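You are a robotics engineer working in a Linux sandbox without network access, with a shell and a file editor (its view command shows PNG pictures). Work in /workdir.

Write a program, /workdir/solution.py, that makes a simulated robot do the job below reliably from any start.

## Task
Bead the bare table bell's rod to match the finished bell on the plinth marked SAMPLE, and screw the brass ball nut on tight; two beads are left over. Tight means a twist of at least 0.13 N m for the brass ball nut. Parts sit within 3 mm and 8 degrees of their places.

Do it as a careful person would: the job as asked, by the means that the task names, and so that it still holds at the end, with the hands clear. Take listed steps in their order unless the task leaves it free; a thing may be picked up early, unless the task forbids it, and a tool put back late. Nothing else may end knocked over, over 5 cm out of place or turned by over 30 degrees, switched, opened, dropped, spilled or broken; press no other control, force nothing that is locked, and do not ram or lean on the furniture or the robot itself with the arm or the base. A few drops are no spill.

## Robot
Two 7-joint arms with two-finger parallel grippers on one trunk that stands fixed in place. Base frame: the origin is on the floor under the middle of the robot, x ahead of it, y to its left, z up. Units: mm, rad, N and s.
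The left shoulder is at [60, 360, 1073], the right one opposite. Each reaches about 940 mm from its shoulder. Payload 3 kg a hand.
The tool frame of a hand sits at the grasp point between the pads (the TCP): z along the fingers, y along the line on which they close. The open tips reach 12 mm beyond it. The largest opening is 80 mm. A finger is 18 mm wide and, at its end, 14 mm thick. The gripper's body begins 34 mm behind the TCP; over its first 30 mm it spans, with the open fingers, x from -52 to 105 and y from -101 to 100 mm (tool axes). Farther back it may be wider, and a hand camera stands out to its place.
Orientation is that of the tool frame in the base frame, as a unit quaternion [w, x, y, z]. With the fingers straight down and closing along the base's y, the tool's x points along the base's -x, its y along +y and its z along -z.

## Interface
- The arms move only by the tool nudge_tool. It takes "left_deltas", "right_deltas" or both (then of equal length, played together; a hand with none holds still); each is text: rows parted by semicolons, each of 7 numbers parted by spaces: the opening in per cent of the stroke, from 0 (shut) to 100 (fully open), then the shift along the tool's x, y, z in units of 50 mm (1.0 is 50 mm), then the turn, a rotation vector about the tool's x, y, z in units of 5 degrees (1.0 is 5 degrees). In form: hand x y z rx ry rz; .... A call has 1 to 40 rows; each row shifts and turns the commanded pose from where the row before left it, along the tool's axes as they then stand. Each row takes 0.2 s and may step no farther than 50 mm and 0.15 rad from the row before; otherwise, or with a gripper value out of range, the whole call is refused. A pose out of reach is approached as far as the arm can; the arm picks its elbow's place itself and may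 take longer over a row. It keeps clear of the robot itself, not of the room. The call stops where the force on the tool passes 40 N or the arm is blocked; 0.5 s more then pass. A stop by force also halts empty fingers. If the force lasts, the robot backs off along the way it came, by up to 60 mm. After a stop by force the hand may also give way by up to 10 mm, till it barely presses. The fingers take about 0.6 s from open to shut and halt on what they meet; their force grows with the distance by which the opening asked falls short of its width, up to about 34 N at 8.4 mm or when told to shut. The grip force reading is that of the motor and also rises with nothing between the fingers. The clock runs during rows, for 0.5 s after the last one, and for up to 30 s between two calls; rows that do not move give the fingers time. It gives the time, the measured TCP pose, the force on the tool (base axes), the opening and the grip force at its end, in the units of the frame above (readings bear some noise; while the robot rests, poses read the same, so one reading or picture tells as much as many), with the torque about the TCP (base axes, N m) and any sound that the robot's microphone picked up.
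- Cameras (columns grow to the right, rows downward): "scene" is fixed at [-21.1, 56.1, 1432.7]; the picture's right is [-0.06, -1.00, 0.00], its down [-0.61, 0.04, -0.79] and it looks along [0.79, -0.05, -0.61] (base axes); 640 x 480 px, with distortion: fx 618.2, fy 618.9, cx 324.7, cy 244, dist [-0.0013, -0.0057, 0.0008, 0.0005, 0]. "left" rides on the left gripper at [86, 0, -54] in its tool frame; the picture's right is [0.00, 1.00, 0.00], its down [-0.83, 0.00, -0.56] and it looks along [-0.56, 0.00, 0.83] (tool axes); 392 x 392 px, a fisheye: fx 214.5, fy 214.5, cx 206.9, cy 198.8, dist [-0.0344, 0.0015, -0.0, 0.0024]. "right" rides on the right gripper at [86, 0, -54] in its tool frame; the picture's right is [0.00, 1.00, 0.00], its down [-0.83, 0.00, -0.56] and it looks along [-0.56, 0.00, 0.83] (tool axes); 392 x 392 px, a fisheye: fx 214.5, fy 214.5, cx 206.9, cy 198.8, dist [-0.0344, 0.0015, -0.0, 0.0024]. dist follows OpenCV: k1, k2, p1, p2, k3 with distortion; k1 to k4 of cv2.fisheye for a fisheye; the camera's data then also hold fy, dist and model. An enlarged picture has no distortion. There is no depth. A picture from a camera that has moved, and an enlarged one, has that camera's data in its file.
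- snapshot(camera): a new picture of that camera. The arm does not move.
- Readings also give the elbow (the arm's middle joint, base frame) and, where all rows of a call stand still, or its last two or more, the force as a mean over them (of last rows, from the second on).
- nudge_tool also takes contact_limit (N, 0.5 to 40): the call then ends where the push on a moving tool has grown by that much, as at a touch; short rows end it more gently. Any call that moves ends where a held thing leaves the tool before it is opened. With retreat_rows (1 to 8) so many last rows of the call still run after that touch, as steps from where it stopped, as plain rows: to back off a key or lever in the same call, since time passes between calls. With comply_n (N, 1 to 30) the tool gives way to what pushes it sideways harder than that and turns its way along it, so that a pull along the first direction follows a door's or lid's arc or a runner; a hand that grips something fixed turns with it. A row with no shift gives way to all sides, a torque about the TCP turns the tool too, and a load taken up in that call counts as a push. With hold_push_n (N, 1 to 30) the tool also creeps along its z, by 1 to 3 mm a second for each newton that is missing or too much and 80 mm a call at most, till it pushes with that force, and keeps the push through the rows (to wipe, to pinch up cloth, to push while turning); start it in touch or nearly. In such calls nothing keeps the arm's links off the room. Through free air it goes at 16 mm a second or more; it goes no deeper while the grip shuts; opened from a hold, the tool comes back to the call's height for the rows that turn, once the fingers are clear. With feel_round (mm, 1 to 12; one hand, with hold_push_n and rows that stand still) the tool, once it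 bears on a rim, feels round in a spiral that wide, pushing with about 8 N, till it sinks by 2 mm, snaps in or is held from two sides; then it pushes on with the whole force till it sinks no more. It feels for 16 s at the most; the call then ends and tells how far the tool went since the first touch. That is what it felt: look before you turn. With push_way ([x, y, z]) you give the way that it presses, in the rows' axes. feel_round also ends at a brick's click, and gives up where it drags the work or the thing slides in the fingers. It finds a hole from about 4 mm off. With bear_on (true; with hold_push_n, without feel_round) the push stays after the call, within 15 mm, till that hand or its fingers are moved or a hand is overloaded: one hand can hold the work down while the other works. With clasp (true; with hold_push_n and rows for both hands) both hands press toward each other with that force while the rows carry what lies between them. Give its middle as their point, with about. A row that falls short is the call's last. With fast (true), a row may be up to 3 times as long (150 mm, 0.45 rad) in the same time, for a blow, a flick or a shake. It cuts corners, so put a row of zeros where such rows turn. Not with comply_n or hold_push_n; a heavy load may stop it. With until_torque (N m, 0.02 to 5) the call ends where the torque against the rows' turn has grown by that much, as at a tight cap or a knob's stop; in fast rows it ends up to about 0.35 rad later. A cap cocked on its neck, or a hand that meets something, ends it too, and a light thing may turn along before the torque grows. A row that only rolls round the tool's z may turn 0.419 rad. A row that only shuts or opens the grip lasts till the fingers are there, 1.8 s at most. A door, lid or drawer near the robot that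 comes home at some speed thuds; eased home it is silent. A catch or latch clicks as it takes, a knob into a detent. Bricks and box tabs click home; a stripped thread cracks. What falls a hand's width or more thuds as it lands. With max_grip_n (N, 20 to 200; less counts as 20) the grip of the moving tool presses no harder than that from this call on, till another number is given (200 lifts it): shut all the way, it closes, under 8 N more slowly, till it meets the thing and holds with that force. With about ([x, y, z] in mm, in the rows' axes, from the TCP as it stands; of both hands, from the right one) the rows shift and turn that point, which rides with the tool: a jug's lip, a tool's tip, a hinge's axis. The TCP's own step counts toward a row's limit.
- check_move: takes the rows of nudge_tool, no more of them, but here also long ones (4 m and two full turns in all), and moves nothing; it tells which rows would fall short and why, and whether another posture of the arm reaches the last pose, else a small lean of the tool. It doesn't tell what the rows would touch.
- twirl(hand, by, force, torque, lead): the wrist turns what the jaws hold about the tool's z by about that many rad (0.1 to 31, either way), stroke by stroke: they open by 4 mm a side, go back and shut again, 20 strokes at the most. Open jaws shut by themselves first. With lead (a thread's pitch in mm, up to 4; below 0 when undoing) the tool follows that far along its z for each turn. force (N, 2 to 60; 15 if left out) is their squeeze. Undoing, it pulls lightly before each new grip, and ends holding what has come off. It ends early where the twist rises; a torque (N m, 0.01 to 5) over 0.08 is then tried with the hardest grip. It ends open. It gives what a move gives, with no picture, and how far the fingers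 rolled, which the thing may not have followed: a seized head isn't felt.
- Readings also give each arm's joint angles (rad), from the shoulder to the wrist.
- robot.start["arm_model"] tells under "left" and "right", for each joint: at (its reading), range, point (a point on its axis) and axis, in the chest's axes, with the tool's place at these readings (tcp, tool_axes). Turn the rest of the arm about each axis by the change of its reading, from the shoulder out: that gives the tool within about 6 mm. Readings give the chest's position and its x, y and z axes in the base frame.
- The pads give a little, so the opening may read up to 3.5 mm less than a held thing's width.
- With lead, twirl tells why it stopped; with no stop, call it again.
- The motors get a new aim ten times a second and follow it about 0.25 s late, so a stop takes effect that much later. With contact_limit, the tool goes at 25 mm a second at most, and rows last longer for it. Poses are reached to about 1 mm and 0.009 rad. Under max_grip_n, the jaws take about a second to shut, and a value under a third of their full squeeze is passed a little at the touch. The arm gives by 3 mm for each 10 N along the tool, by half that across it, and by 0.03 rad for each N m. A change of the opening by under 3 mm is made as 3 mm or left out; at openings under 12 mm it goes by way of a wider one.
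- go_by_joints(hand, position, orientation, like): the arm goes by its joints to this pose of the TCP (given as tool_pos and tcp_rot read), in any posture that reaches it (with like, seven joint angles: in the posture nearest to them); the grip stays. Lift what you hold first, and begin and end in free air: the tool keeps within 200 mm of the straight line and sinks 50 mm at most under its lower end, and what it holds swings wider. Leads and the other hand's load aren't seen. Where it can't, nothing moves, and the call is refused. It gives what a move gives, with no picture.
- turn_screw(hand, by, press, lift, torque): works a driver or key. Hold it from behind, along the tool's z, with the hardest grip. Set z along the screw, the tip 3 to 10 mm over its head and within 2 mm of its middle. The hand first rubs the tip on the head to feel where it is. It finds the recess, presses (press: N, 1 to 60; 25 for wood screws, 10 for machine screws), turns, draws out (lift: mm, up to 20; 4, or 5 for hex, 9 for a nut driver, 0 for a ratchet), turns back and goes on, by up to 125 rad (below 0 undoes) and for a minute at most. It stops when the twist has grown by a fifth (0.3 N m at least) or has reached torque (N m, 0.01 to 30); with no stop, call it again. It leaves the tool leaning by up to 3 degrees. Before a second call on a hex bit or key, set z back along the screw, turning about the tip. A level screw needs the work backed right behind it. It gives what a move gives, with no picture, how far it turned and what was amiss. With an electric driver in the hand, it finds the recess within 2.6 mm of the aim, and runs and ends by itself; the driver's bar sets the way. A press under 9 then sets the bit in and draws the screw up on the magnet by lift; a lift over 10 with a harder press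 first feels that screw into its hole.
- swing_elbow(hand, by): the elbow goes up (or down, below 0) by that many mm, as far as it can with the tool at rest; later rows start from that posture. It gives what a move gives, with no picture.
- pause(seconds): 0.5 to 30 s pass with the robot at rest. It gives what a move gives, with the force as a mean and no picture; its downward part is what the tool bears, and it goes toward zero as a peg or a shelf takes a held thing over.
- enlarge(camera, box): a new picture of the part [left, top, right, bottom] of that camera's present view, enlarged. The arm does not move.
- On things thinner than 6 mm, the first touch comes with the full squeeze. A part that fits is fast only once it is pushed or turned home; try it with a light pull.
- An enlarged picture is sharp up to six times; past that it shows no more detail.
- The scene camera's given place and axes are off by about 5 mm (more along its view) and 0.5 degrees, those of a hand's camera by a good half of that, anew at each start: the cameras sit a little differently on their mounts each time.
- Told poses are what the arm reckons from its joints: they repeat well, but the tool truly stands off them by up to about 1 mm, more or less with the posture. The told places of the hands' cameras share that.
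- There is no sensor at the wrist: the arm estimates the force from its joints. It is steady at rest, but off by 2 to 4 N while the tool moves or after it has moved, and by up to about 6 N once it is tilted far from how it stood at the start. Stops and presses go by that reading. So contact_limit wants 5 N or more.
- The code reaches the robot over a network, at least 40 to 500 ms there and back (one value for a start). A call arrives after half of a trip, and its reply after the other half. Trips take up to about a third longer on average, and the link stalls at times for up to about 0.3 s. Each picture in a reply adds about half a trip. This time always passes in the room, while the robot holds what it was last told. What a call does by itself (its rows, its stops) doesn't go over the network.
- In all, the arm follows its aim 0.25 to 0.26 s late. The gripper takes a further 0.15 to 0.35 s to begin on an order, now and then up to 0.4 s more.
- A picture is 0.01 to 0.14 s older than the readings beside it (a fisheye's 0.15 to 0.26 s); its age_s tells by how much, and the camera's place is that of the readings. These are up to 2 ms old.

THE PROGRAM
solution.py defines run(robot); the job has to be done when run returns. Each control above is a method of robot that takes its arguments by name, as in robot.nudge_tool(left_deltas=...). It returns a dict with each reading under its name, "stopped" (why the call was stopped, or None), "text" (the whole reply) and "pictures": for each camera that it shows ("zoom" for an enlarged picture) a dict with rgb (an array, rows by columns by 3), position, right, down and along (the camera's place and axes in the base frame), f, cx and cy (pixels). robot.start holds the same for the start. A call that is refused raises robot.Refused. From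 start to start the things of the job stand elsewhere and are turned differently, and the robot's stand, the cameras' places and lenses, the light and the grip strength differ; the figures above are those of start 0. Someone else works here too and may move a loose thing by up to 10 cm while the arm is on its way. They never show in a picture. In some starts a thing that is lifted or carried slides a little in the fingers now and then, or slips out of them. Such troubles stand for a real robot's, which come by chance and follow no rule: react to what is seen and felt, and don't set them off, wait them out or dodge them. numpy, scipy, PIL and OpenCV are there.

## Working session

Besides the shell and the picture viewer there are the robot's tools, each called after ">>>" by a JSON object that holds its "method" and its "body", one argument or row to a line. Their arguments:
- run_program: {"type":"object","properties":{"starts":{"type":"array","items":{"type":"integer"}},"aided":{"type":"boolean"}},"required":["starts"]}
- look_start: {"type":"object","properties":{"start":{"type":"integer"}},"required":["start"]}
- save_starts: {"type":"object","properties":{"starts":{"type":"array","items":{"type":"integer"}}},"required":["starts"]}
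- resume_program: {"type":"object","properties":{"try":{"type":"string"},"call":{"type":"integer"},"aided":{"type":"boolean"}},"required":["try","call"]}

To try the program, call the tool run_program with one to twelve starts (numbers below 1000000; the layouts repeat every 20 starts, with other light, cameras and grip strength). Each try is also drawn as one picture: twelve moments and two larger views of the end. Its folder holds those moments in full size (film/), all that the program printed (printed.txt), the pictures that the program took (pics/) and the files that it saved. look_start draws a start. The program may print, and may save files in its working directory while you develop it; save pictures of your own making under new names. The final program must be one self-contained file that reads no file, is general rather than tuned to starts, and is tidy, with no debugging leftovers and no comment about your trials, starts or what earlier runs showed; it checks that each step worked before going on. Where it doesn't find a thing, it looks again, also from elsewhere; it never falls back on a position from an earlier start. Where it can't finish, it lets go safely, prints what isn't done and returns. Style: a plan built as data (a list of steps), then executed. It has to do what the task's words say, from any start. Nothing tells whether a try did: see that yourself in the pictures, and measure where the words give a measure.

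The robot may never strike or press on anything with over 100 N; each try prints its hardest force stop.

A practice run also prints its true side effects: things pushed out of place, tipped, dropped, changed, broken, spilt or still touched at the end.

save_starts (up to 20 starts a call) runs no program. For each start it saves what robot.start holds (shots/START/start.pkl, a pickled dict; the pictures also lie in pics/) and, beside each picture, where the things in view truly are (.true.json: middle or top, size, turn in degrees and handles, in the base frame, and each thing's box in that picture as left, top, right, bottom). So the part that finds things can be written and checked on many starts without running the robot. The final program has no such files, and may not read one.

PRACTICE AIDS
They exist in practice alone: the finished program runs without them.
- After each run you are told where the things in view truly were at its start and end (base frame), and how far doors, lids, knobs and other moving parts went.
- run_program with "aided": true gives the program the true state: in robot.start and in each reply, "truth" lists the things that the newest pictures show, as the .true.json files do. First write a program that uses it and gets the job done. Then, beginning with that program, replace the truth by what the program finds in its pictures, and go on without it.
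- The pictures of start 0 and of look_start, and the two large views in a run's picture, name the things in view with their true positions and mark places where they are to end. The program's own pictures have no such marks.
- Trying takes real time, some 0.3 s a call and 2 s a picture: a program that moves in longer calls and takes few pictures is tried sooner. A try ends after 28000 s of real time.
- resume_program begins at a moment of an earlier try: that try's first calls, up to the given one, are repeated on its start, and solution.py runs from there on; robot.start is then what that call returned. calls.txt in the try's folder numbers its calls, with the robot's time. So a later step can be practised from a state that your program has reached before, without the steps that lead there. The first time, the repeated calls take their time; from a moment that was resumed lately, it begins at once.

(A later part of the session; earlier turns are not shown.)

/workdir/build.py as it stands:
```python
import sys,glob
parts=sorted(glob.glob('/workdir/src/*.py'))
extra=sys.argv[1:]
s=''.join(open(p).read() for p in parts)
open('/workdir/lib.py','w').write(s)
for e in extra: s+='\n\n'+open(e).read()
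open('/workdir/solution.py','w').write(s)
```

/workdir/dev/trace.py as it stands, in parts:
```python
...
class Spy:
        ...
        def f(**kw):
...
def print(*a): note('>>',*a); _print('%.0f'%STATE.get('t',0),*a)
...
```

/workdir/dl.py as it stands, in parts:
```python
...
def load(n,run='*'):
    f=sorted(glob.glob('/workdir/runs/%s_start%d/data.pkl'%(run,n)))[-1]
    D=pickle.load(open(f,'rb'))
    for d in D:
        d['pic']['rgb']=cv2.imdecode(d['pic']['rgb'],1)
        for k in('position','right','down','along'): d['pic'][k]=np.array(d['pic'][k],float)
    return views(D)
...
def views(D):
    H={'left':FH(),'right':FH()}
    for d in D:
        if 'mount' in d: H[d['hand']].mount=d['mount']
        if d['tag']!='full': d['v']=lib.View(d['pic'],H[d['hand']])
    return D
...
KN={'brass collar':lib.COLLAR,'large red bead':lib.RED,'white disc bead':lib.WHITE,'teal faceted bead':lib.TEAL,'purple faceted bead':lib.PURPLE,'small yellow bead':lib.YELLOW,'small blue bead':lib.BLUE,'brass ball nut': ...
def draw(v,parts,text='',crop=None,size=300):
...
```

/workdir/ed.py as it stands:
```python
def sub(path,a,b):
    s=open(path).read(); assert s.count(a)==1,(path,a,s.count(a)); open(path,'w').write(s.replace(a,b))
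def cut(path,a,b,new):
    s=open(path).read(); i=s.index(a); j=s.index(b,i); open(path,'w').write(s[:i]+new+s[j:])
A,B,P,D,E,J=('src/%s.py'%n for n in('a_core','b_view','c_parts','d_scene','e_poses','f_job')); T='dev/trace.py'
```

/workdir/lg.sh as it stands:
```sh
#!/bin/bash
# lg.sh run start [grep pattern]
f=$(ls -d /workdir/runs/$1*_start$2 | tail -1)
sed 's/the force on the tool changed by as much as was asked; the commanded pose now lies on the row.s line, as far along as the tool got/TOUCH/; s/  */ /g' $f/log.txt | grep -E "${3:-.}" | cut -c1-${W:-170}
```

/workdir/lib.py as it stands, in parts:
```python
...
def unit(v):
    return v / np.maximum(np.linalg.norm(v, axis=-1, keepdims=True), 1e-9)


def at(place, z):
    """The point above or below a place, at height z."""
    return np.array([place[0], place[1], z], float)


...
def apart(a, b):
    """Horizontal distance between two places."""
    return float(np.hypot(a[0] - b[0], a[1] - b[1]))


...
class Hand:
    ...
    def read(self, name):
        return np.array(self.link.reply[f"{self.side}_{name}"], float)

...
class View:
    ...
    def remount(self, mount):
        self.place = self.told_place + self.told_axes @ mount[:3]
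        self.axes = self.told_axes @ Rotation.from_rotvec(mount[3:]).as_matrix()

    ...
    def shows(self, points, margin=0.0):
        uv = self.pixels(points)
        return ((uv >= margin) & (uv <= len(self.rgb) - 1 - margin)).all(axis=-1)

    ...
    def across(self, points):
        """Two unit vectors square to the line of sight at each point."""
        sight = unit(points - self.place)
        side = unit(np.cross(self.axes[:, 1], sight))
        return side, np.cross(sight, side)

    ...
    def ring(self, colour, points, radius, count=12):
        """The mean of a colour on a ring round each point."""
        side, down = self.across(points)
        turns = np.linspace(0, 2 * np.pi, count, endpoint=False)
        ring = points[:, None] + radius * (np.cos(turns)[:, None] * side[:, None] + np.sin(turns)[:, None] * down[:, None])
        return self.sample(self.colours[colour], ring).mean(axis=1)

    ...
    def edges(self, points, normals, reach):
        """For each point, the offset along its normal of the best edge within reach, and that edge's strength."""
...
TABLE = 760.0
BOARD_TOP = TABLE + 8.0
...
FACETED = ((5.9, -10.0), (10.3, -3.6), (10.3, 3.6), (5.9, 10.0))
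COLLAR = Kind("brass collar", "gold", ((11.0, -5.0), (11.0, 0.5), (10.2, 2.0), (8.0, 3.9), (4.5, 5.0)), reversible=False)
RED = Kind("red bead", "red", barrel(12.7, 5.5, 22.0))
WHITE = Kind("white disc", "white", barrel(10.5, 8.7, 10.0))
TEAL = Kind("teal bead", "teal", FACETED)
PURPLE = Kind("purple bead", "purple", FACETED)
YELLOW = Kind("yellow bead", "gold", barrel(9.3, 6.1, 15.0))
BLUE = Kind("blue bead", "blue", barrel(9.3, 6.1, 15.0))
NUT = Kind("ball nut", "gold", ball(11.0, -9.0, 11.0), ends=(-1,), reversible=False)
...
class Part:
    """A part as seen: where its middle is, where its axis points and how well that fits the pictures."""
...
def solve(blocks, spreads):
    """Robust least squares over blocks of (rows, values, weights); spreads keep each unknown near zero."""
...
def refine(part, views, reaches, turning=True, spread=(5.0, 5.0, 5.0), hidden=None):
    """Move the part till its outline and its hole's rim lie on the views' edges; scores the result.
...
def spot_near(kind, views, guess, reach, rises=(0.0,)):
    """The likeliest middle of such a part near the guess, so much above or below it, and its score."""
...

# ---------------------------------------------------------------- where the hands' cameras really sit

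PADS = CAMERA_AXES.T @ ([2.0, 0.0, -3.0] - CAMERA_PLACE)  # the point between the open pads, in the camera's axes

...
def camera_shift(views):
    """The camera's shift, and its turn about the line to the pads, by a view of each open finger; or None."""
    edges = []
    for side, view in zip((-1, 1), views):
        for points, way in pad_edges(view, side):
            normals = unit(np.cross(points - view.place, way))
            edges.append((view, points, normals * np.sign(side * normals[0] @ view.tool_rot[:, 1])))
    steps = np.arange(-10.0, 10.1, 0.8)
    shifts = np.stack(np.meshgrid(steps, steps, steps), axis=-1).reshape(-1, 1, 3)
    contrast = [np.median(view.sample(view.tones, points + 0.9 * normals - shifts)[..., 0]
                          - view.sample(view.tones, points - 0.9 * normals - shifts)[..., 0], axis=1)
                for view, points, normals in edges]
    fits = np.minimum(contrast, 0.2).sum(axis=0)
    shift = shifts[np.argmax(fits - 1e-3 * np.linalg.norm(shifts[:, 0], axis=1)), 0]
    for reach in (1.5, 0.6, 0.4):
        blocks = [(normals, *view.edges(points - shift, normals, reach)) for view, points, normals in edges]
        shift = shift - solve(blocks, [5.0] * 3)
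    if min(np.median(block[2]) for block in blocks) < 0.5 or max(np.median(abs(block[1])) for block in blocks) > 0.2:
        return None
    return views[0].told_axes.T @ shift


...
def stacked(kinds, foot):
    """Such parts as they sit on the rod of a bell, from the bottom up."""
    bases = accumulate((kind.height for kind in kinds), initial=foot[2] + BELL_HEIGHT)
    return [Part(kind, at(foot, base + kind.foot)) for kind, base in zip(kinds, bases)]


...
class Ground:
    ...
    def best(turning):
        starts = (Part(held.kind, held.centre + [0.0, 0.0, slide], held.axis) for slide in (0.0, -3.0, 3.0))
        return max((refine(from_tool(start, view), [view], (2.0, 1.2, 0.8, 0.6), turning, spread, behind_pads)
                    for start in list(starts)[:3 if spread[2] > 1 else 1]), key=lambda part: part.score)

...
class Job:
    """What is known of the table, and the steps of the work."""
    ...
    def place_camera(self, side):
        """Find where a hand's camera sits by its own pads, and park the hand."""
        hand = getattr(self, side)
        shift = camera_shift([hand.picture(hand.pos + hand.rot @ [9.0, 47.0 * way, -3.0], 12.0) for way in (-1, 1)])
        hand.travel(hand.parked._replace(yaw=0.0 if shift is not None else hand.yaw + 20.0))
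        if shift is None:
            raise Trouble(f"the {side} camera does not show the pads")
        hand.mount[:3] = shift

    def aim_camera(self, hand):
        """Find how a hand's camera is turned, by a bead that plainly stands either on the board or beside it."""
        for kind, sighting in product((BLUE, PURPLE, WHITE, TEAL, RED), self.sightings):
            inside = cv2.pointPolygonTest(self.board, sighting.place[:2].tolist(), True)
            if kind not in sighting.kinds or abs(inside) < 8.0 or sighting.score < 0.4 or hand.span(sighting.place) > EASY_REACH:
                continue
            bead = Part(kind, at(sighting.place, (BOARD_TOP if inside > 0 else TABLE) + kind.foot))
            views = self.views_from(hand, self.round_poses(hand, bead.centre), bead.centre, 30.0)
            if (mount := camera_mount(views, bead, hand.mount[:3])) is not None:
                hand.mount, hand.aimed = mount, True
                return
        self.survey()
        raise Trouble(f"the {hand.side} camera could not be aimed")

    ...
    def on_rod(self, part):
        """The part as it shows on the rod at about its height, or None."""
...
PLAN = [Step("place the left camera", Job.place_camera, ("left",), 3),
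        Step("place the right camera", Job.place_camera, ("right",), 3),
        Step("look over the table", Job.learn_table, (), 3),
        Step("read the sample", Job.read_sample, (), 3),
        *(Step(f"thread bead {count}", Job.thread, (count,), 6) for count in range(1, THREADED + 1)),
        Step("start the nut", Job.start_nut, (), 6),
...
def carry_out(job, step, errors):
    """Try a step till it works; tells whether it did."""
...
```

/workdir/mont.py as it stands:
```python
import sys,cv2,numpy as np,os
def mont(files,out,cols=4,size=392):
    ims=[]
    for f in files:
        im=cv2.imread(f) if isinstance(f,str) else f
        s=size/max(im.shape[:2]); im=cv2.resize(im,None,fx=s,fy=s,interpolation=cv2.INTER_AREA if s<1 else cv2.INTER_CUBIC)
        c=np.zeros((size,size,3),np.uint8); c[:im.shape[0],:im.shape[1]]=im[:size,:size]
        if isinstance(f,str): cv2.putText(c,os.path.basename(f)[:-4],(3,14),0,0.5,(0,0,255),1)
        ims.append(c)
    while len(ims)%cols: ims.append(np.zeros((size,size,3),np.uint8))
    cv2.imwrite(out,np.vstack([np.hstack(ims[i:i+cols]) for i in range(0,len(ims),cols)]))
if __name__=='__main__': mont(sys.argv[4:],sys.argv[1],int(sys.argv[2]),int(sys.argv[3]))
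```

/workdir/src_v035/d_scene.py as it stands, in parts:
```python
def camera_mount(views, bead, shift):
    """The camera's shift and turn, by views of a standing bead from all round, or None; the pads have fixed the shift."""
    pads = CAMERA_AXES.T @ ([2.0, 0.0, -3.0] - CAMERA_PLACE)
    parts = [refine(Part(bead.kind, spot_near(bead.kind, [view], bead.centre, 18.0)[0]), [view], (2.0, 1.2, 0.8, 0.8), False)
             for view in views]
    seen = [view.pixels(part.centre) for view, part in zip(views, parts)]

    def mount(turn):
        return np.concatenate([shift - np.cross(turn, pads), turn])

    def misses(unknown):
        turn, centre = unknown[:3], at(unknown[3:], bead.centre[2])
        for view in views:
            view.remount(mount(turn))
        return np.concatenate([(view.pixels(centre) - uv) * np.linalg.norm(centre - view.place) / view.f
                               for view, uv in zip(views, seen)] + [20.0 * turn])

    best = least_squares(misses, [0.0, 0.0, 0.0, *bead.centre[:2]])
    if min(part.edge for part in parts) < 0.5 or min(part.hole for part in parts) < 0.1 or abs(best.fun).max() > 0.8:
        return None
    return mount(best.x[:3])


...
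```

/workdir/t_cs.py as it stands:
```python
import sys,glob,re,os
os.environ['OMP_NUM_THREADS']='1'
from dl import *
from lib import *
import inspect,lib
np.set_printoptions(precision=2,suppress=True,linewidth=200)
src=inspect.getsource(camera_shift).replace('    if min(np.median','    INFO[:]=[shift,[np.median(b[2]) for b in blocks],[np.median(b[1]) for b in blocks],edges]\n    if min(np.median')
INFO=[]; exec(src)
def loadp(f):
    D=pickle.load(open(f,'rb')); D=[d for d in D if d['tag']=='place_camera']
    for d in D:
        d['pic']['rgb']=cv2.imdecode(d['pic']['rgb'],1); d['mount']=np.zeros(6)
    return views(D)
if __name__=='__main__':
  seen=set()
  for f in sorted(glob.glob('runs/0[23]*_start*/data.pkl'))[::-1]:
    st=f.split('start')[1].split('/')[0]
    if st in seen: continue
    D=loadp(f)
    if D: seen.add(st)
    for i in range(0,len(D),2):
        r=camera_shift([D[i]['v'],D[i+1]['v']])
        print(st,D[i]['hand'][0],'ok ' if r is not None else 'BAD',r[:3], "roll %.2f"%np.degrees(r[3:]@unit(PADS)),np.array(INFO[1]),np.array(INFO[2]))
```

```bash
cd /workdir && python3 - <<'EOF'
from ed import *
s=open(P).read(); i=s.index("\n\n# ---------------------------------------------------------------- where the hands' cameras")
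open(P,'w').write(s[:i]); d=open(D).read(); open(D,'w').write(s[i:]+d)
cut(D,"    for reach in (1.5, 0.6, 0.4):","    parts = [refine(Part(bead.kind",'''    line, roll = views[0].told_axes @ unit(PADS), 0.0
    for reach in (1.5, 0.8, 0.5, 0.4):
        blocks = []
        for view, points, normals in edges:
            swing = np.cross(line, points - view.place)
            rows = np.column_stack([normals, np.sum(normals * swing, axis=1)])
            blocks.append((rows, *view.edges(points - shift - roll * swing, normals, reach)))
        step = solve(blocks, [5.0, 5.0, 5.0, 0.05])
        shift, roll = shift - step[:3], roll - step[3]
    if min(np.median(block[2]) for block in blocks) < 0.5 or max(np.median(abs(block[1])) for block in blocks) > 0.25:
        return None
    return np.concatenate([views[0].told_axes.T @ shift, roll * unit(PADS)])


def camera_mount(views, bead, by_pads):
    """The camera's whole shift and turn, by what the pads told and views of a standing bead from all round; or None."""
''')
sub(D,"np.concatenate([shift - np.cross(turn, pads), turn])","np.concatenate([by_pads[:3] - np.cross(turn, PADS), turn])")
sub(D,"for view, uv in zip(views, seen)] + [20.0 * turn])","for view, uv in zip(views, seen)] + [20.0 * turn, [(turn - by_pads[3:]) @ PADS]])")
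sub(J,"        hand.mount[:3] = shift\n","        hand.mount = shift\n")
sub(J,"camera_mount(views, bead, hand.mount[:3])","camera_mount(views, bead, hand.mount)")
EOF
python3 build.py dev/trace.py; sed -n 1,75p src/d_scene.py; python3 t_cs.py > /tmp/cs.txt; head -14 /tmp/cs.txt; awk '{for(i=1;i<=NF;i++) if($i=="roll") print $(i+1)}' /tmp/cs.txt | python3 -c "
import sys,numpy as np; a=np.loadtxt(sys.stdin); print(len(a),a.mean(),a.std())"; grep -c BAD /tmp/cs.txt
```

```text
# ---------------------------------------------------------------- where the hands' cameras really sit

PADS = CAMERA_AXES.T @ ([2.0, 0.0, -3.0] - CAMERA_PLACE)  # the point between the open pads, in the camera's axes


def pad_edges(view, side):
    """Two edges of an open finger's black pad, each as points and its direction, in the base frame."""
    run = np.linspace(0.0, 1.0, 10)[:, None]
    lines = (([9.0, 49.0, -4.0], [0.0, 0.0, 11.0]), ([-7.0, 47.0, -7.0], [14.0, 0.0, 0.0]))
    return [(view.tool_pos + (np.multiply(first, [1, side, 1]) + run * way) @ view.tool_rot.T, view.tool_rot @ way)
            for first, way in lines]


def camera_shift(views):
    """The camera's shift, and its turn about the line to the pads, by a view of each open finger; or None."""
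    edges = []
    for side, view in zip((-1, 1), views):
        for points, way in pad_edges(view, side):
            normals = unit(np.cross(points - view.place, way))
            edges.append((view, points, normals * np.sign(side * normals[0] @ view.tool_rot[:, 1])))
    steps = np.arange(-10.0, 10.1, 0.8)
    shifts = np.stack(np.meshgrid(steps, steps, steps), axis=-1).reshape(-1, 1, 3)
    contrast = [np.median(view.sample(view.tones, points + 0.9 * normals - shifts)[..., 0]
                          - view.sample(view.tones, points - 0.9 * normals - shifts)[..., 0], axis=1)
                for view, points, normals in edges]
    fits = np.minimum(contrast, 0.2).sum(axis=0)
    shift = shifts[np.argmax(fits - 1e-3 * np.linalg.norm(shifts[:, 0], axis=1)), 0]
    line, roll = views[0].told_axes @ unit(PADS), 0.0
    for reach in (1.5, 0.8, 0.5, 0.4):
        blocks = []
        for view, points, normals in edges:
            swing = np.cross(line, points - view.place)
            rows = np.column_stack([normals, np.sum(normals * swing, axis=1)])
            blocks.append((rows, *view.edges(points - shift - roll * swing, normals, reach)))
        step = solve(blocks, [5.0, 5.0, 5.0, 0.05])
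        shift, roll = shift - step[:3], roll - step[3]
    if min(np.median(block[2]) for block in blocks) < 0.5 or max(np.median(abs(block[1])) for block in blocks) > 0.25:
        return None
    return np.concatenate([views[0].told_axes.T @ shift, roll * unit(PADS)])


def camera_mount(views, bead, by_pads):
    """The camera's whole shift and turn, by what the pads told and views of a standing bead from all round; or None."""
    parts = [refine(Part(bead.kind, spot_near(bead.kind, [view], bead.centre, 18.0)[0]), [view], (2.0, 1.2, 0.8, 0.8), False)
             for view in views]
    seen = [view.pixels(part.centre) for view, part in zip(views, parts)]

    def mount(turn):
        return np.concatenate([by_pads[:3] - np.cross(turn, PADS), turn])

    def misses(unknown):
        turn, centre = unknown[:3], at(unknown[3:], bead.centre[2])
        for view in views:
            view.remount(mount(turn))
        return np.concatenate([(view.pixels(centre) - uv) * np.linalg.norm(centre - view.place) / view.f
                               for view, uv in zip(views, seen)] + [20.0 * turn, [(turn - by_pads[3:]) @ PADS]])

    best = least_squares(misses, [0.0, 0.0, 0.0, *bead.centre[:2]])
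    if min(part.edge for part in parts) < 0.5 or min(part.hole for part in parts) < 0.1 or abs(best.fun).max() > 0.8:
        return None
    return mount(best.x[:3])


# ---------------------------------------------------------------- what stands on the table

FIELD = (np.array([580.0, 0.0, 0.0]), 440.0)  # middle and half side of the square that is searched
BOARD_SIDE = 165.0
PLINTH_TOP = TABLE + 26.0
BELL = ((38.0, 0.0), (37.0, 3.0), (32.5, 10.0), (28.0, 17.0), (25.3, 28.0), (23.3, 42.0), (20.0, 49.0), (12.0, 54.0))
BELL_BODY = Kind("bell", "gold", BELL, ends=())
BELL_HEIGHT = 56.0
BEADED_BELL = BELL + tuple((13.0, z) for z in np.linspace(BELL_HEIGHT, 164.0, 13))
ROD_TIP = TABLE + 151.0
39 l ok  [-1.88  3.85 -1.22] roll 0.32 [1. 1. 1. 1.] [0.   0.01 0.   0.  ]
39 r ok  [-0.62  1.72  1.33] roll -0.05 [1. 1. 1. 1.] [-0.   -0.    0.    0.02]
38 l ok  [-0.79  0.59  1.37] roll -0.28 [1. 1. 1. 1.] [-0.    0.02 -0.    0.  ]
38 r ok  [-0.16  0.6   3.73] roll -0.14 [1. 1. 1. 1.] [-0.   -0.01 -0.    0.01]
37 l ok  [ 0.82  2.69 -0.52] roll -0.33 [1. 1. 1. 1.] [-0.    0.01  0.   -0.01]
37 r ok  [-0.43  0.44  1.85] roll -0.15 [1. 1. 1. 1.] [ 0.   -0.01 -0.    0.02]
36 l ok  [-1.59 -0.07  0.22] roll -0.65 [1. 1. 1. 1.] [0.   0.01 0.   0.01]
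36 l ok  [-1.58 -0.09  0.24] roll -0.70 [1. 1. 1. 1.] [ 0.    0.01 -0.   -0.  ]
36 l ok  [-1.56 -0.1   0.21] roll -0.73 [1. 1. 1. 1.] [ 0.    0.01 -0.    0.  ]
35 l ok  [ 0.16 -0.78 -3.56] roll -0.20 [1. 1. 1. 1.] [ 0.    0.01 -0.   -0.01]
35 r ok  [ 2.93  1.85 -3.84] roll 0.36 [1. 1. 1. 1.] [-0.    0.01  0.    0.01]
30 l ok  [-0.22  1.97  0.32] roll 0.15 [1. 1. 1. 1.] [0.   0.   0.   0.02]
30 r ok  [-1.47  1.72  2.85] roll -0.18 [1. 1. 1. 1.] [-0.   -0.   -0.    0.01]
77 l ok  [-1.79 -0.71  0.59] roll -0.21 [1. 1. 1. 1.] [ 0.    0.   -0.    0.01]
69 -0.05304347826086957 0.24287113746591762
0
```

```bash
cd /workdir && cat > t_roll.py <<'EOF'
import sys,os
os.environ['OMP_NUM_THREADS']='1'
from dl import *
from lib import *
np.set_printoptions(precision=2,suppress=True,linewidth=200)
for run,st in(('035',35),('032',69),('035',30),('035',37),('034',75),('034',76),('031',52)):
    D=load(st,run); R=[d for d in D if d['hand']=='right']
    pv=[d['v'] for d in R if d['tag']=='place_camera'][:2]; av=[d for d in R if d['tag']=='aim_camera']; av=av[-3:]; sv=[d for d in R if d['tag']=='survey'][:8]
    bp=camera_shift(pv)
    T=min((t for t in av[0]['truth'] if t['name'] in KN),key=lambda t:apart(t['centre'],av[0]['v'].tool_pos)); k=KN[t['name']] if 0 else KN[T['name']]
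    bead=Part(k,at(T['centre'],(BOARD_TOP if T['centre'][2]-k.foot>764 else TABLE)+k.foot)); out=[]
    for sign in(0,1,-1):
        b=bp.copy(); b[3:]*=sign
        for d in av: d['v'].remount(b)
        m=camera_mount([d['v'] for d in av],bead,b); E=[]
        for d in sv:
            v=d['v']; v.remount(m)
            for t in d['truth']:
                if t['name'] in KN and t['tilt']<3 and KN[t['name']] in(RED,BLUE,PURPLE,TEAL) and v.shows(np.array(t['centre'],float),15):
                    c=np.array(t['centre'],float); p=refine(Part(KN[t['name']],c),[v],(3.,2.,1.5,1.),False)
                    if p.edge>.5: E.append(np.array(v.across(c))@(p.centre-c))
        E=np.array(E); out.append('%.2f(%d)'%(np.sqrt((E**2).sum(1).mean()),len(E)))
    print(st,'roll %.2f'%np.degrees(bp[3:]@unit(PADS)),'rms none/with/reversed',out)
EOF
python3 t_roll.py
```

```text
35 roll 0.36 rms none/with/reversed ['1.82(8)', '0.58(9)', '3.35(6)']
69 roll 0.33 rms none/with/reversed ['1.54(9)', '0.98(9)', '2.92(8)']
30 roll -0.18 rms none/with/reversed ['1.95(10)', '1.29(13)', '2.81(9)']
37 roll -0.15 rms none/with/reversed ['1.91(5)', '1.05(6)', '2.41(5)']
75 roll 0.22 rms none/with/reversed ['2.25(9)', '1.81(11)', '2.56(7)']
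76 roll 0.19 rms none/with/reversed ['0.98(8)', '0.81(8)', '1.91(8)']
52 roll 0.19 rms none/with/reversed ['1.32(5)', '1.45(5)', '2.34(5)']
```

```bash
cd /workdir && cat > t_mg.py <<'EOF'
import sys,glob,re,numpy as np,collections
V=collections.defaultdict(list)
for r in sys.argv[1:]:
  for f in glob.glob('runs/%s_start*/log.txt'%r):
    st=f.split('start')[1].split('/')[0]
    for l in open(f):
        m=re.search(r'(refine|in_fingers) <(\w+) (\w+).* e([\d.]+) h',l)
        if m: V[m[1]+' '+m[2]+' '+m[3]].append((float(m[4]),st))
        m=re.search(r'read_beads.*\], ([\d.]+)\]',l)
        if m: V['read'].append((float(m[1]),st))
        m=re.search(r'bell_scores <thread \[([\d.]+)',l)
        if m: V['bell'].append((float(m[1]),st))
        m=re.search(r'offer <(\w+) ([\d.-]+)',l)
        if m: V['offer '+m[1]].append((float(m[2]),st))
        if 'camera_mount' in l: V['mount'].append((0. if 'None' in l else 1.,st))
for k in sorted(V):
    a=sorted(V[k]); print('%-28s n%3d med %.2f max %.2f low '%(k,len(a),a[len(a)//2][0],a[-1][0]),' '.join('%.2f(%s)'%x for x in a[:5]))
EOF
python3 t_mg.py 031 035
```

```text
bell                         n 66 med 0.88 max 0.98 low  0.77(52) 0.80(41) 0.81(37) 0.81(51) 0.81(53)
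in_fingers offer ball        n 10 med 0.86 max 0.99 low  0.65(43) 0.72(53) 0.75(38) 0.83(52) 0.85(30)
in_fingers offer brass       n 11 med 0.93 max 0.94 low  0.73(42) 0.87(37) 0.87(39) 0.89(35) 0.93(30)
in_fingers offer red         n 11 med 0.73 max 0.84 low  0.52(43) 0.68(37) 0.69(53) 0.71(38) 0.72(52)
in_fingers offer teal        n 11 med 0.64 max 0.80 low  0.49(43) 0.54(37) 0.58(38) 0.63(39) 0.64(42)
in_fingers offer white       n 22 med 0.93 max 0.99 low  0.57(52) 0.68(52) 0.73(43) 0.76(30) 0.77(43)
in_fingers offer yellow      n 11 med 0.92 max 0.96 low  0.68(52) 0.88(30) 0.89(38) 0.91(43) 0.91(53)
in_fingers pick ball         n 13 med 0.96 max 0.99 low  0.49(43) 0.90(52) 0.93(35) 0.94(37) 0.95(38)
in_fingers pick brass        n 14 med 0.84 max 0.99 low  0.50(37) 0.72(42) 0.77(42) 0.78(38) 0.80(53)
in_fingers pick red          n 17 med 0.64 max 0.80 low  0.48(39) 0.54(52) 0.57(38) 0.59(41) 0.60(30)
in_fingers pick teal         n 18 med 0.67 max 0.92 low  0.42(41) 0.45(37) 0.47(51) 0.49(52) 0.50(38)
in_fingers pick white        n 26 med 0.95 max 0.99 low  0.36(52) 0.83(52) 0.85(30) 0.87(52) 0.88(42)
in_fingers pick yellow       n 13 med 0.95 max 0.97 low  0.70(53) 0.81(53) 0.85(35) 0.90(43) 0.94(39)
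mount                        n 21 med 1.00 max 1.00 low  0.00(38) 0.00(38) 1.00(30) 1.00(30) 1.00(35)
offer start_nut              n 10 med 2.94 max 3.58 low  2.51(37) 2.90(38) 2.90(39) 2.92(43) 2.94(30)
offer thread                 n 66 med 6.05 max 7.09 low  5.15(39) 5.21(38) 5.27(52) 5.28(39) 5.29(35)
read                         n 21 med 0.60 max 0.78 low  0.46(35) 0.49(43) 0.53(51) 0.54(52) 0.55(37)
refine find_rod rod          n 76 med 0.89 max 0.96 low  0.64(37) 0.69(37) 0.74(37) 0.75(37) 0.75(37)
refine on_rod ball           n 30 med 0.88 max 0.92 low  0.81(35) 0.82(51) 0.83(37) 0.84(35) 0.84(37)
refine on_rod brass          n 11 med 0.44 max 0.48 low  0.41(39) 0.41(41) 0.41(43) 0.42(37) 0.44(35)
refine on_rod red            n 11 med 0.70 max 0.77 low  0.66(41) 0.67(52) 0.68(37) 0.69(39) 0.69(51)
refine on_rod teal           n 11 med 0.64 max 0.68 low  0.53(39) 0.58(41) 0.59(35) 0.59(52) 0.60(43)
refine on_rod white          n 22 med 0.83 max 0.89 low  0.73(43) 0.77(43) 0.79(37) 0.79(51) 0.80(35)
refine on_rod yellow         n 11 med 0.85 max 0.89 low  0.83(37) 0.83(43) 0.83(52) 0.84(38) 0.85(35)
refine pick ball             n 41 med 0.91 max 0.97 low  0.28(43) 0.45(52) 0.47(30) 0.53(43) 0.54(43)
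refine pick brass            n 43 med 0.72 max 0.96 low  0.10(51) 0.41(52) 0.53(43) 0.57(37) 0.58(52)
refine pick red              n 52 med 0.70 max 0.94 low  0.11(38) 0.40(35) 0.43(52) 0.47(37) 0.47(42)
refine pick teal             n 58 med 0.65 max 0.85 low  0.34(52) 0.36(41) 0.38(41) 0.43(52) 0.48(41)
refine pick white            n 79 med 0.92 max 0.98 low  0.01(43) 0.30(52) 0.37(43) 0.39(43) 0.47(52)
refine pick yellow           n 39 med 0.89 max 0.99 low  0.57(43) 0.63(35) 0.70(38) 0.79(42) 0.79(52)
```

```bash
cd /workdir && cat > t_col.py <<'EOF'
import sys
from dl import *
from lib import *
from mont import mont
ims=[]
for run,st in(('035',39),('031',41),('031',43),('035',37)):
    D=load(st,run); i=[k for k,d in enumerate(D) if d['tag']=='on_rod'][0]; vs=[D[i]['v'],D[i+1]['v']]
    T=[t for t in D[i]['truth'] if t['name']=='brass collar'][0]
    p=refine(Part(COLLAR,np.array(T['centre'],float)),vs,(3.,2.,1.2,.8),False,(3,3,3))
    print(st,T['centre'],p)
    ims+=[draw(vs[0],[p],'%d %.2f'%(st,p.edge),25,380),draw(vs[1],[replace(p,centre=p.centre+[0,0,0])],'',25,380) if 0 else cv2.resize(vs[1].rgb[...,::-1],(380,380))]
mont(ims,'v/m.png',4,380)
EOF
python3 t_col.py; W=200 ./lg.sh 035 38 'camera_mount|camera_shift'
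```

```text
39 [494.0, -197.0, 821.0] Part(kind=Kind(name='brass collar', colour='gold', profile=((11.0, -5.0), (11.0, 0.5), (10.2, 2.0), (8.0, 3.9), (4.5, 5.0)), ends=(-1, 1), reversible=False), centre=array([ 494.09555702, -198.25723018,  822.39030604]), axis=array([-8.50092353e-11, -8.33431430e-10,  1.00000000e+00]), edge=np.float64(0.4010330487623027), hole=np.float64(0.10819449341670109))
41 [546.0, -208.0, 821.0] Part(kind=Kind(name='brass collar', colour='gold', profile=((11.0, -5.0), (11.0, 0.5), (10.2, 2.0), (8.0, 3.9), (4.5, 5.0)), ends=(-1, 1), reversible=False), centre=array([ 546.59627673, -208.00206475,  821.4173431 ]), axis=array([-2.30723309e-10, -5.97916183e-09,  1.00000000e+00]), edge=np.float64(0.4169826377845738), hole=np.float64(0.08976985200327577))
43 [618.0, -57.0, 821.0] Part(kind=Kind(name='brass collar', colour='gold', profile=((11.0, -5.0), (11.0, 0.5), (10.2, 2.0), (8.0, 3.9), (4.5, 5.0)), ends=(-1, 1), reversible=False), centre=array([618.46747119, -57.28159447, 821.97740444]), axis=array([-2.11406876e-09, -3.71806606e-09,  1.00000000e+00]), edge=np.float64(0.4132402329967236), hole=np.float64(0.1350097848306393))
37 [645.0, -157.0, 821.0] Part(kind=Kind(name='brass collar', colour='gold', profile=((11.0, -5.0), (11.0, 0.5), (10.2, 2.0), (8.0, 3.9), (4.5, 5.0)), ends=(-1, 1), reversible=False), centre=array([ 644.69430875, -156.66619439,  821.70737367]), axis=array([-2.65711752e-09, -4.35917924e-09,  1.00000000e+00]), edge=np.float64(0.43094249717617006), hole=np.float64(0.11377381180485611))
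 0.0 #2 camera_shift <place_camera [-0.81 0.59 1.37] 
 2.9 #4 camera_shift <place_camera [-0.19 0.6 3.73] 
 51.4 #15 camera_mount <aim_camera None 
 76.6 #18 camera_mount <aim_camera None 
 93.3 #21 camera_mount <aim_camera [ 0.01 0.62 3.72 0.02 -0.2 -0.17] 
 183.9 #39 camera_mount <aim_camera [-0.65 0.73 1.31 0.09 -0.15 -0.1 ] 
```

View /workdir/v/m.png

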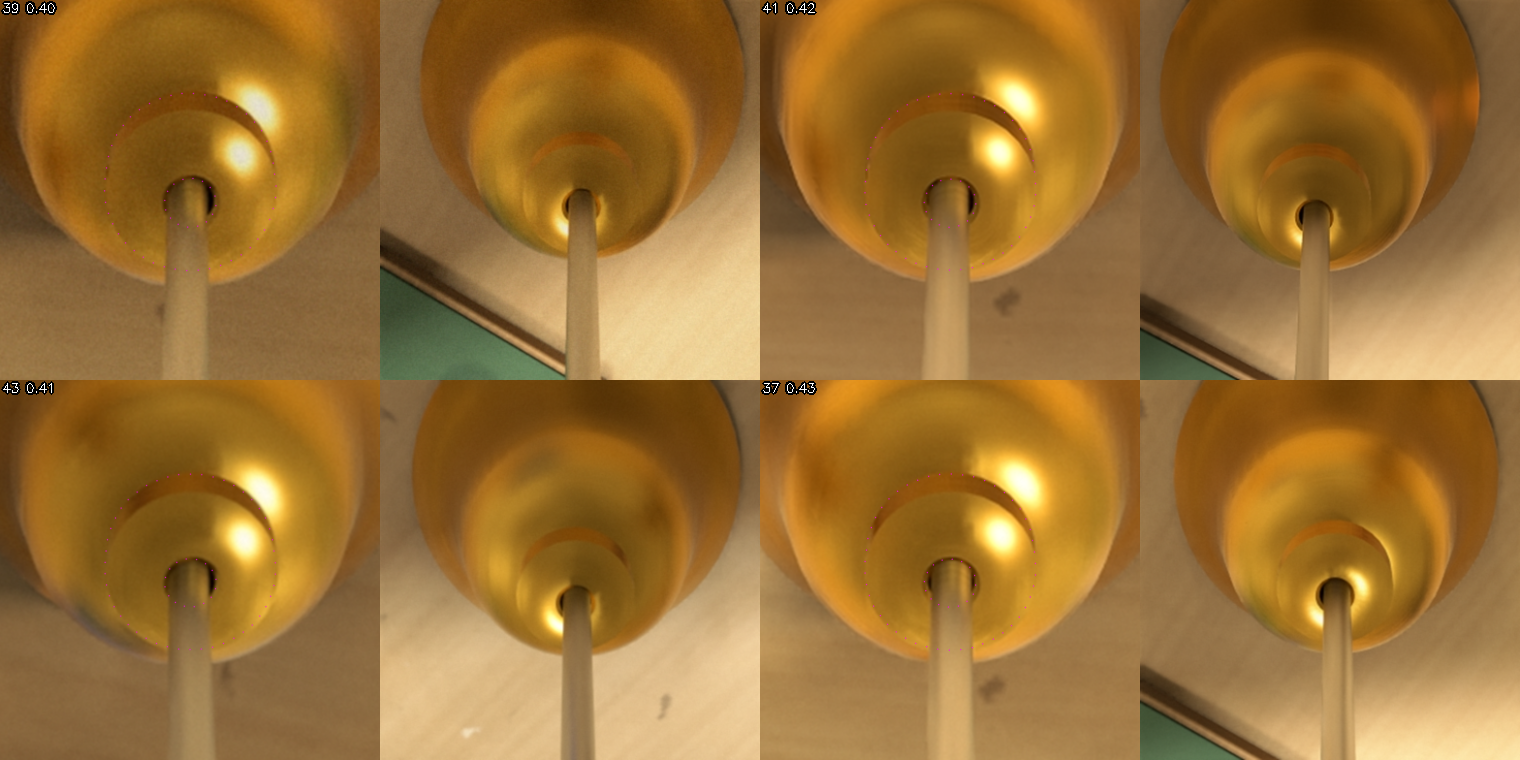

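```bash
cd /workdir && cat > t_neg.py <<'EOF'
import sys,os,collections
os.environ['OMP_NUM_THREADS']='1'
from dl import *
from lib import *
np.set_printoptions(precision=2,suppress=True,linewidth=200)
ORDER=(COLLAR,RED,WHITE,TEAL,WHITE,YELLOW,NUT); V=collections.defaultdict(list)
def test(part,views):
    seen = refine(part, views, (3.0, 2.0, 1.2, 0.8), turning=False, spread=(3.0, 3.0, 3.0))
    colour = np.mean([view.ring(part.kind.colour, seen.centre[None], 0.6 * part.kind.radius) for view in views])
    return seen.edge,colour,seen.centre[2]-part.centre[2],seen.hole
for run,sts in(('035',(30,35,37,38,39)),('031',(42,43,51,52,53))):
  for st in sts:
    D=load(st,run); I=[k for k,d in enumerate(D) if d['tag']=='on_rod']
    for n in range(7):
        vs=[D[I[2*n]]['v'],D[I[2*n+1]]['v']]; b=[t for t in D[I[2*n]]['truth'] if t['name']=='bare table bell'][0]['centre']
        S=stacked(ORDER,at(b,TABLE)); S[-1].centre[2]=916
        V['pos %d'%n].append(test(S[n],vs))
        if n<6: V['neg %d'%(n+1)].append(test(S[n+1],vs))
    I=[k for k,d in enumerate(D) if d['tag']=='thread']
for k in sorted(V,key=lambda k:k[::-1]):
    a=np.array(V[k]); print(k,'edge',a[:,0].min().round(2),a[:,0].max().round(2),'colour',a[:,1].min().round(2),a[:,1].max().round(2),'dz',a[:,2].min().round(1),a[:,2].max().round(1),'hole',a[:,3].min().round(2),a[:,3].max().round(2))
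D=load(38,'035'); I=[k for k,d in enumerate(D) if d['tag']=='aim_camera']; print(I)
from mont import mont
mont([D[i]['v'].rgb[...,::-1].copy() for i in I[:6]],'v/m.png',3,330)
for j,k in((0,BLUE),(3,PURPLE)):
    vs=[D[i]['v'] for i in I[j:j+3]]; T=[t for t in D[I[j]]['truth'] if KN.get(t['name']) is k][0]; c=np.array(T['centre'],float)
    for v in vs:
        s=spot_near(k,[v],c,18.); p=refine(Part(k,s[0]),[v],(2.,1.2,.8,.8),False); print(k.name,c,s[1],p.centre,round(p.edge,2),round(p.hole,2))
EOF
python3 t_neg.py
```

```text
pos 0 edge 0.41 0.48 colour 0.75 0.92 dz 0.4 1.9 hole 0.03 0.15
neg 1 edge 0.23 0.29 colour 0.0 0.0 dz -8.0 -5.9 hole -0.24 -0.09
pos 1 edge 0.67 0.76 colour 0.91 0.92 dz -0.8 0.6 hole 0.13 0.23
neg 2 edge 0.13 0.32 colour 0.0 0.06 dz -5.0 1.2 hole -0.41 0.01
pos 2 edge 0.73 0.84 colour 0.9 0.95 dz -0.5 0.5 hole 0.04 0.18
neg 3 edge 0.07 0.13 colour 0.0 0.0 dz -3.2 -0.2 hole -0.26 -0.06
pos 3 edge 0.53 0.68 colour 0.6 0.86 dz -0.8 0.5 hole 0.01 0.24
neg 4 edge 0.06 0.28 colour 0.02 0.15 dz -7.4 3.4 hole -0.37 -0.07
pos 4 edge 0.77 0.88 colour 0.91 0.97 dz -0.4 0.8 hole -0.04 0.26
neg 5 edge 0.1 0.2 colour 0.0 0.08 dz -2.4 1.2 hole -0.05 0.05
pos 5 edge 0.83 0.89 colour 0.68 0.76 dz -0.0 1.0 hole -0.26 -0.08
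neg 6 edge 0.09 0.14 colour 0.04 0.17 dz -0.7 4.1 hole 0.0 0.0
pos 6 edge 0.84 0.91 colour 0.96 1.0 dz -0.6 0.5 hole 0.0 0.0
[12, 13, 14, 15, 16, 17, 18, 19, 20, 36, 37, 38]
blue bead [471.  91. 775.] 0.9522680044174194 [476.99  91.08 762.41] 0.5 0.27
blue bead [471.  91. 775.] 0.8927623629570007 [470.79  90.72 777.79] 0.95 0.15
blue bead [471.  91. 775.] 0.7816088199615479 [472.75  91.07 778.37] 0.87 0.29Traceback (most recent call last):
  File "/workdir/t_neg.py", line 26, in <module>
    vs=[D[i]['v'] for i in I[j:j+3]]; T=[t for t in D[I[j]]['truth'] if KN.get(t['name']) is k][0]; c=np.array(T['centre'],float)
                                        ~~~~~~~~~~~~~~~~~~~~~~~~~~~~~~~~~~~~~~~~~~~~~~~~~~~~~~~^^^
IndexError: list index out of range
```

View /workdir/v/m.png

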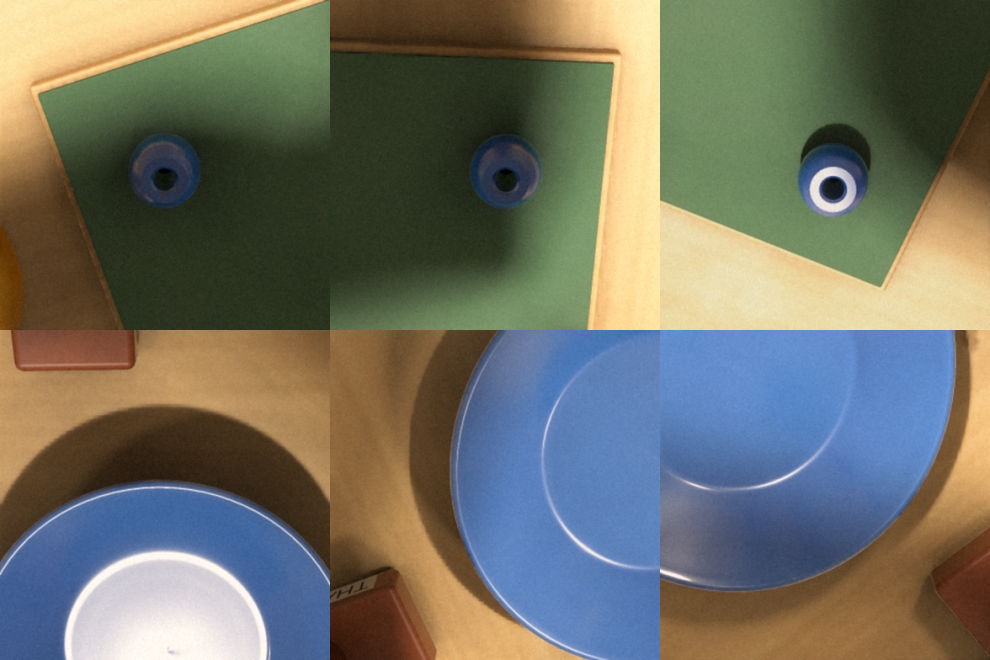

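```bash
cd /workdir && python3 - <<'EOF'
from ed import *
sub(D,'''    parts = [refine(Part(bead.kind, spot_near(bead.kind, [view], bead.centre, 18.0)[0]), [view], (2.0, 1.2, 0.8, 0.8), False)
             for view in views]
''','''    parts = [refine(Part(bead.kind, spot_near(bead.kind, [view], bead.centre, 18.0)[0]), [view], (2.0, 1.2, 0.8, 0.8),
                    turning=False, spread=(5.0, 5.0, 0.02)) for view in views]
''')
EOF
cat > dev/bare.py <<'EOF'
# practice probe: what the collar test gives on a bare bell
def _run(robot):
    job, errors = Job(robot), (Trouble, robot.Refused)
    for step in PLAN[:4]: carry_out(job,step,errors)
    print('bare',job.on_rod(stacked([COLLAR],job.bell)[0]))
EOF
python3 build.py dev/trace.py dev/bare.py; cat > t_cm.py <<'EOF'
import sys,os,inspect
os.environ['OMP_NUM_THREADS']='1'
from dl import *
from lib import *
np.set_printoptions(precision=2,suppress=True,linewidth=200)
INFO=[]; exec(inspect.getsource(camera_mount).replace('    if min(part.edge','    INFO[:]=[min(p.edge for p in parts),min(p.hole for p in parts),abs(best.fun).max()]\n    if min(part.edge'))
for a in sys.argv[1:]:
  for f in sorted(glob.glob('runs/%s_start*'%a)):
    st=int(f.split('start')[1]); D=load(st,a)
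    for h in('right','left'):
        R=[d for d in D if d['hand']==h]; pv=[d['v'] for d in R if d['tag']=='place_camera'][-2:]; A=[d for d in R if d['tag']=='aim_camera']
        if not A: continue
        for v in pv: v.remount(np.zeros(6))
        bp=camera_shift(pv)
        for j in range(0,len(A),3):
            av=A[j:j+3]; T=min((t for t in av[1]['truth'] if t['name'] in KN),key=lambda t:apart(t['centre'],av[0]['v'].tool_pos),default=None)
            if T is None: continue
            k=KN[T['name']]; bead=Part(k,at(T['centre'],(BOARD_TOP if T['centre'][2]-k.foot>764 else TABLE)+k.foot))
            for d in av: d['v'].remount(bp)
            m=camera_mount([d['v'] for d in av],bead,bp); print(st,h[0],k.name[:4],np.array(INFO),'BAD' if m is None else '',end=' | ')
    print()
EOF
python3 t_cm.py 035 031 034
```

```text
30 r blue [0.91 0.18 0.11]  | 30 l blue [0.84 0.13 0.26]  | 
35 r blue [0.88 0.13 0.12]  | 

37 r blue [0.88 0.14 0.29]  | 37 l blue [0.87 0.17 0.16]  | 
38 r blue [0.81 0.15 0.09]  | 38 r whit [ 0.   -0.2   0.04] BAD | 38 r purp [0.73 0.19 0.16]  | 38 l blue [0.77 0.16 0.17]  | 
39 r blue [0.89 0.14 0.11]  | 
41 r blue [0.91 0.17 0.16]  | 
42 r blue [0.9  0.16 0.17]  | 42 l blue [0.79 0.14 0.16]  | 
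43 r blue [0.9  0.14 0.13]  | 43 l blue [0.77 0.16 0.1 ]  | 
51 r blue [0.89 0.17 0.06]  | 51 l blue [0.87 0.14 0.12]  | 
52 r blue [0.87 0.13 0.16]  | 52 l blue [0.82 0.17 0.14]  | 
53 r blue [0.89 0.18 0.14]  | 53 l blue [0.86 0.17 0.18]  | 
70 r blue [0.89 0.14 0.12]  | 70 l blue [0.89 0.19 0.08]  | 
75 r blue [0.83 0.16 0.1 ]  | 75 l blue [0.83 0.15 0.12]  | 
76 r blue [0.88 0.13 0.08]  | 76 l blue [0.89 0.19 0.23]  | 
77 r blue [0.92 0.15 0.07]  | 77 l blue [0.78 0.16 0.15]  | 
```

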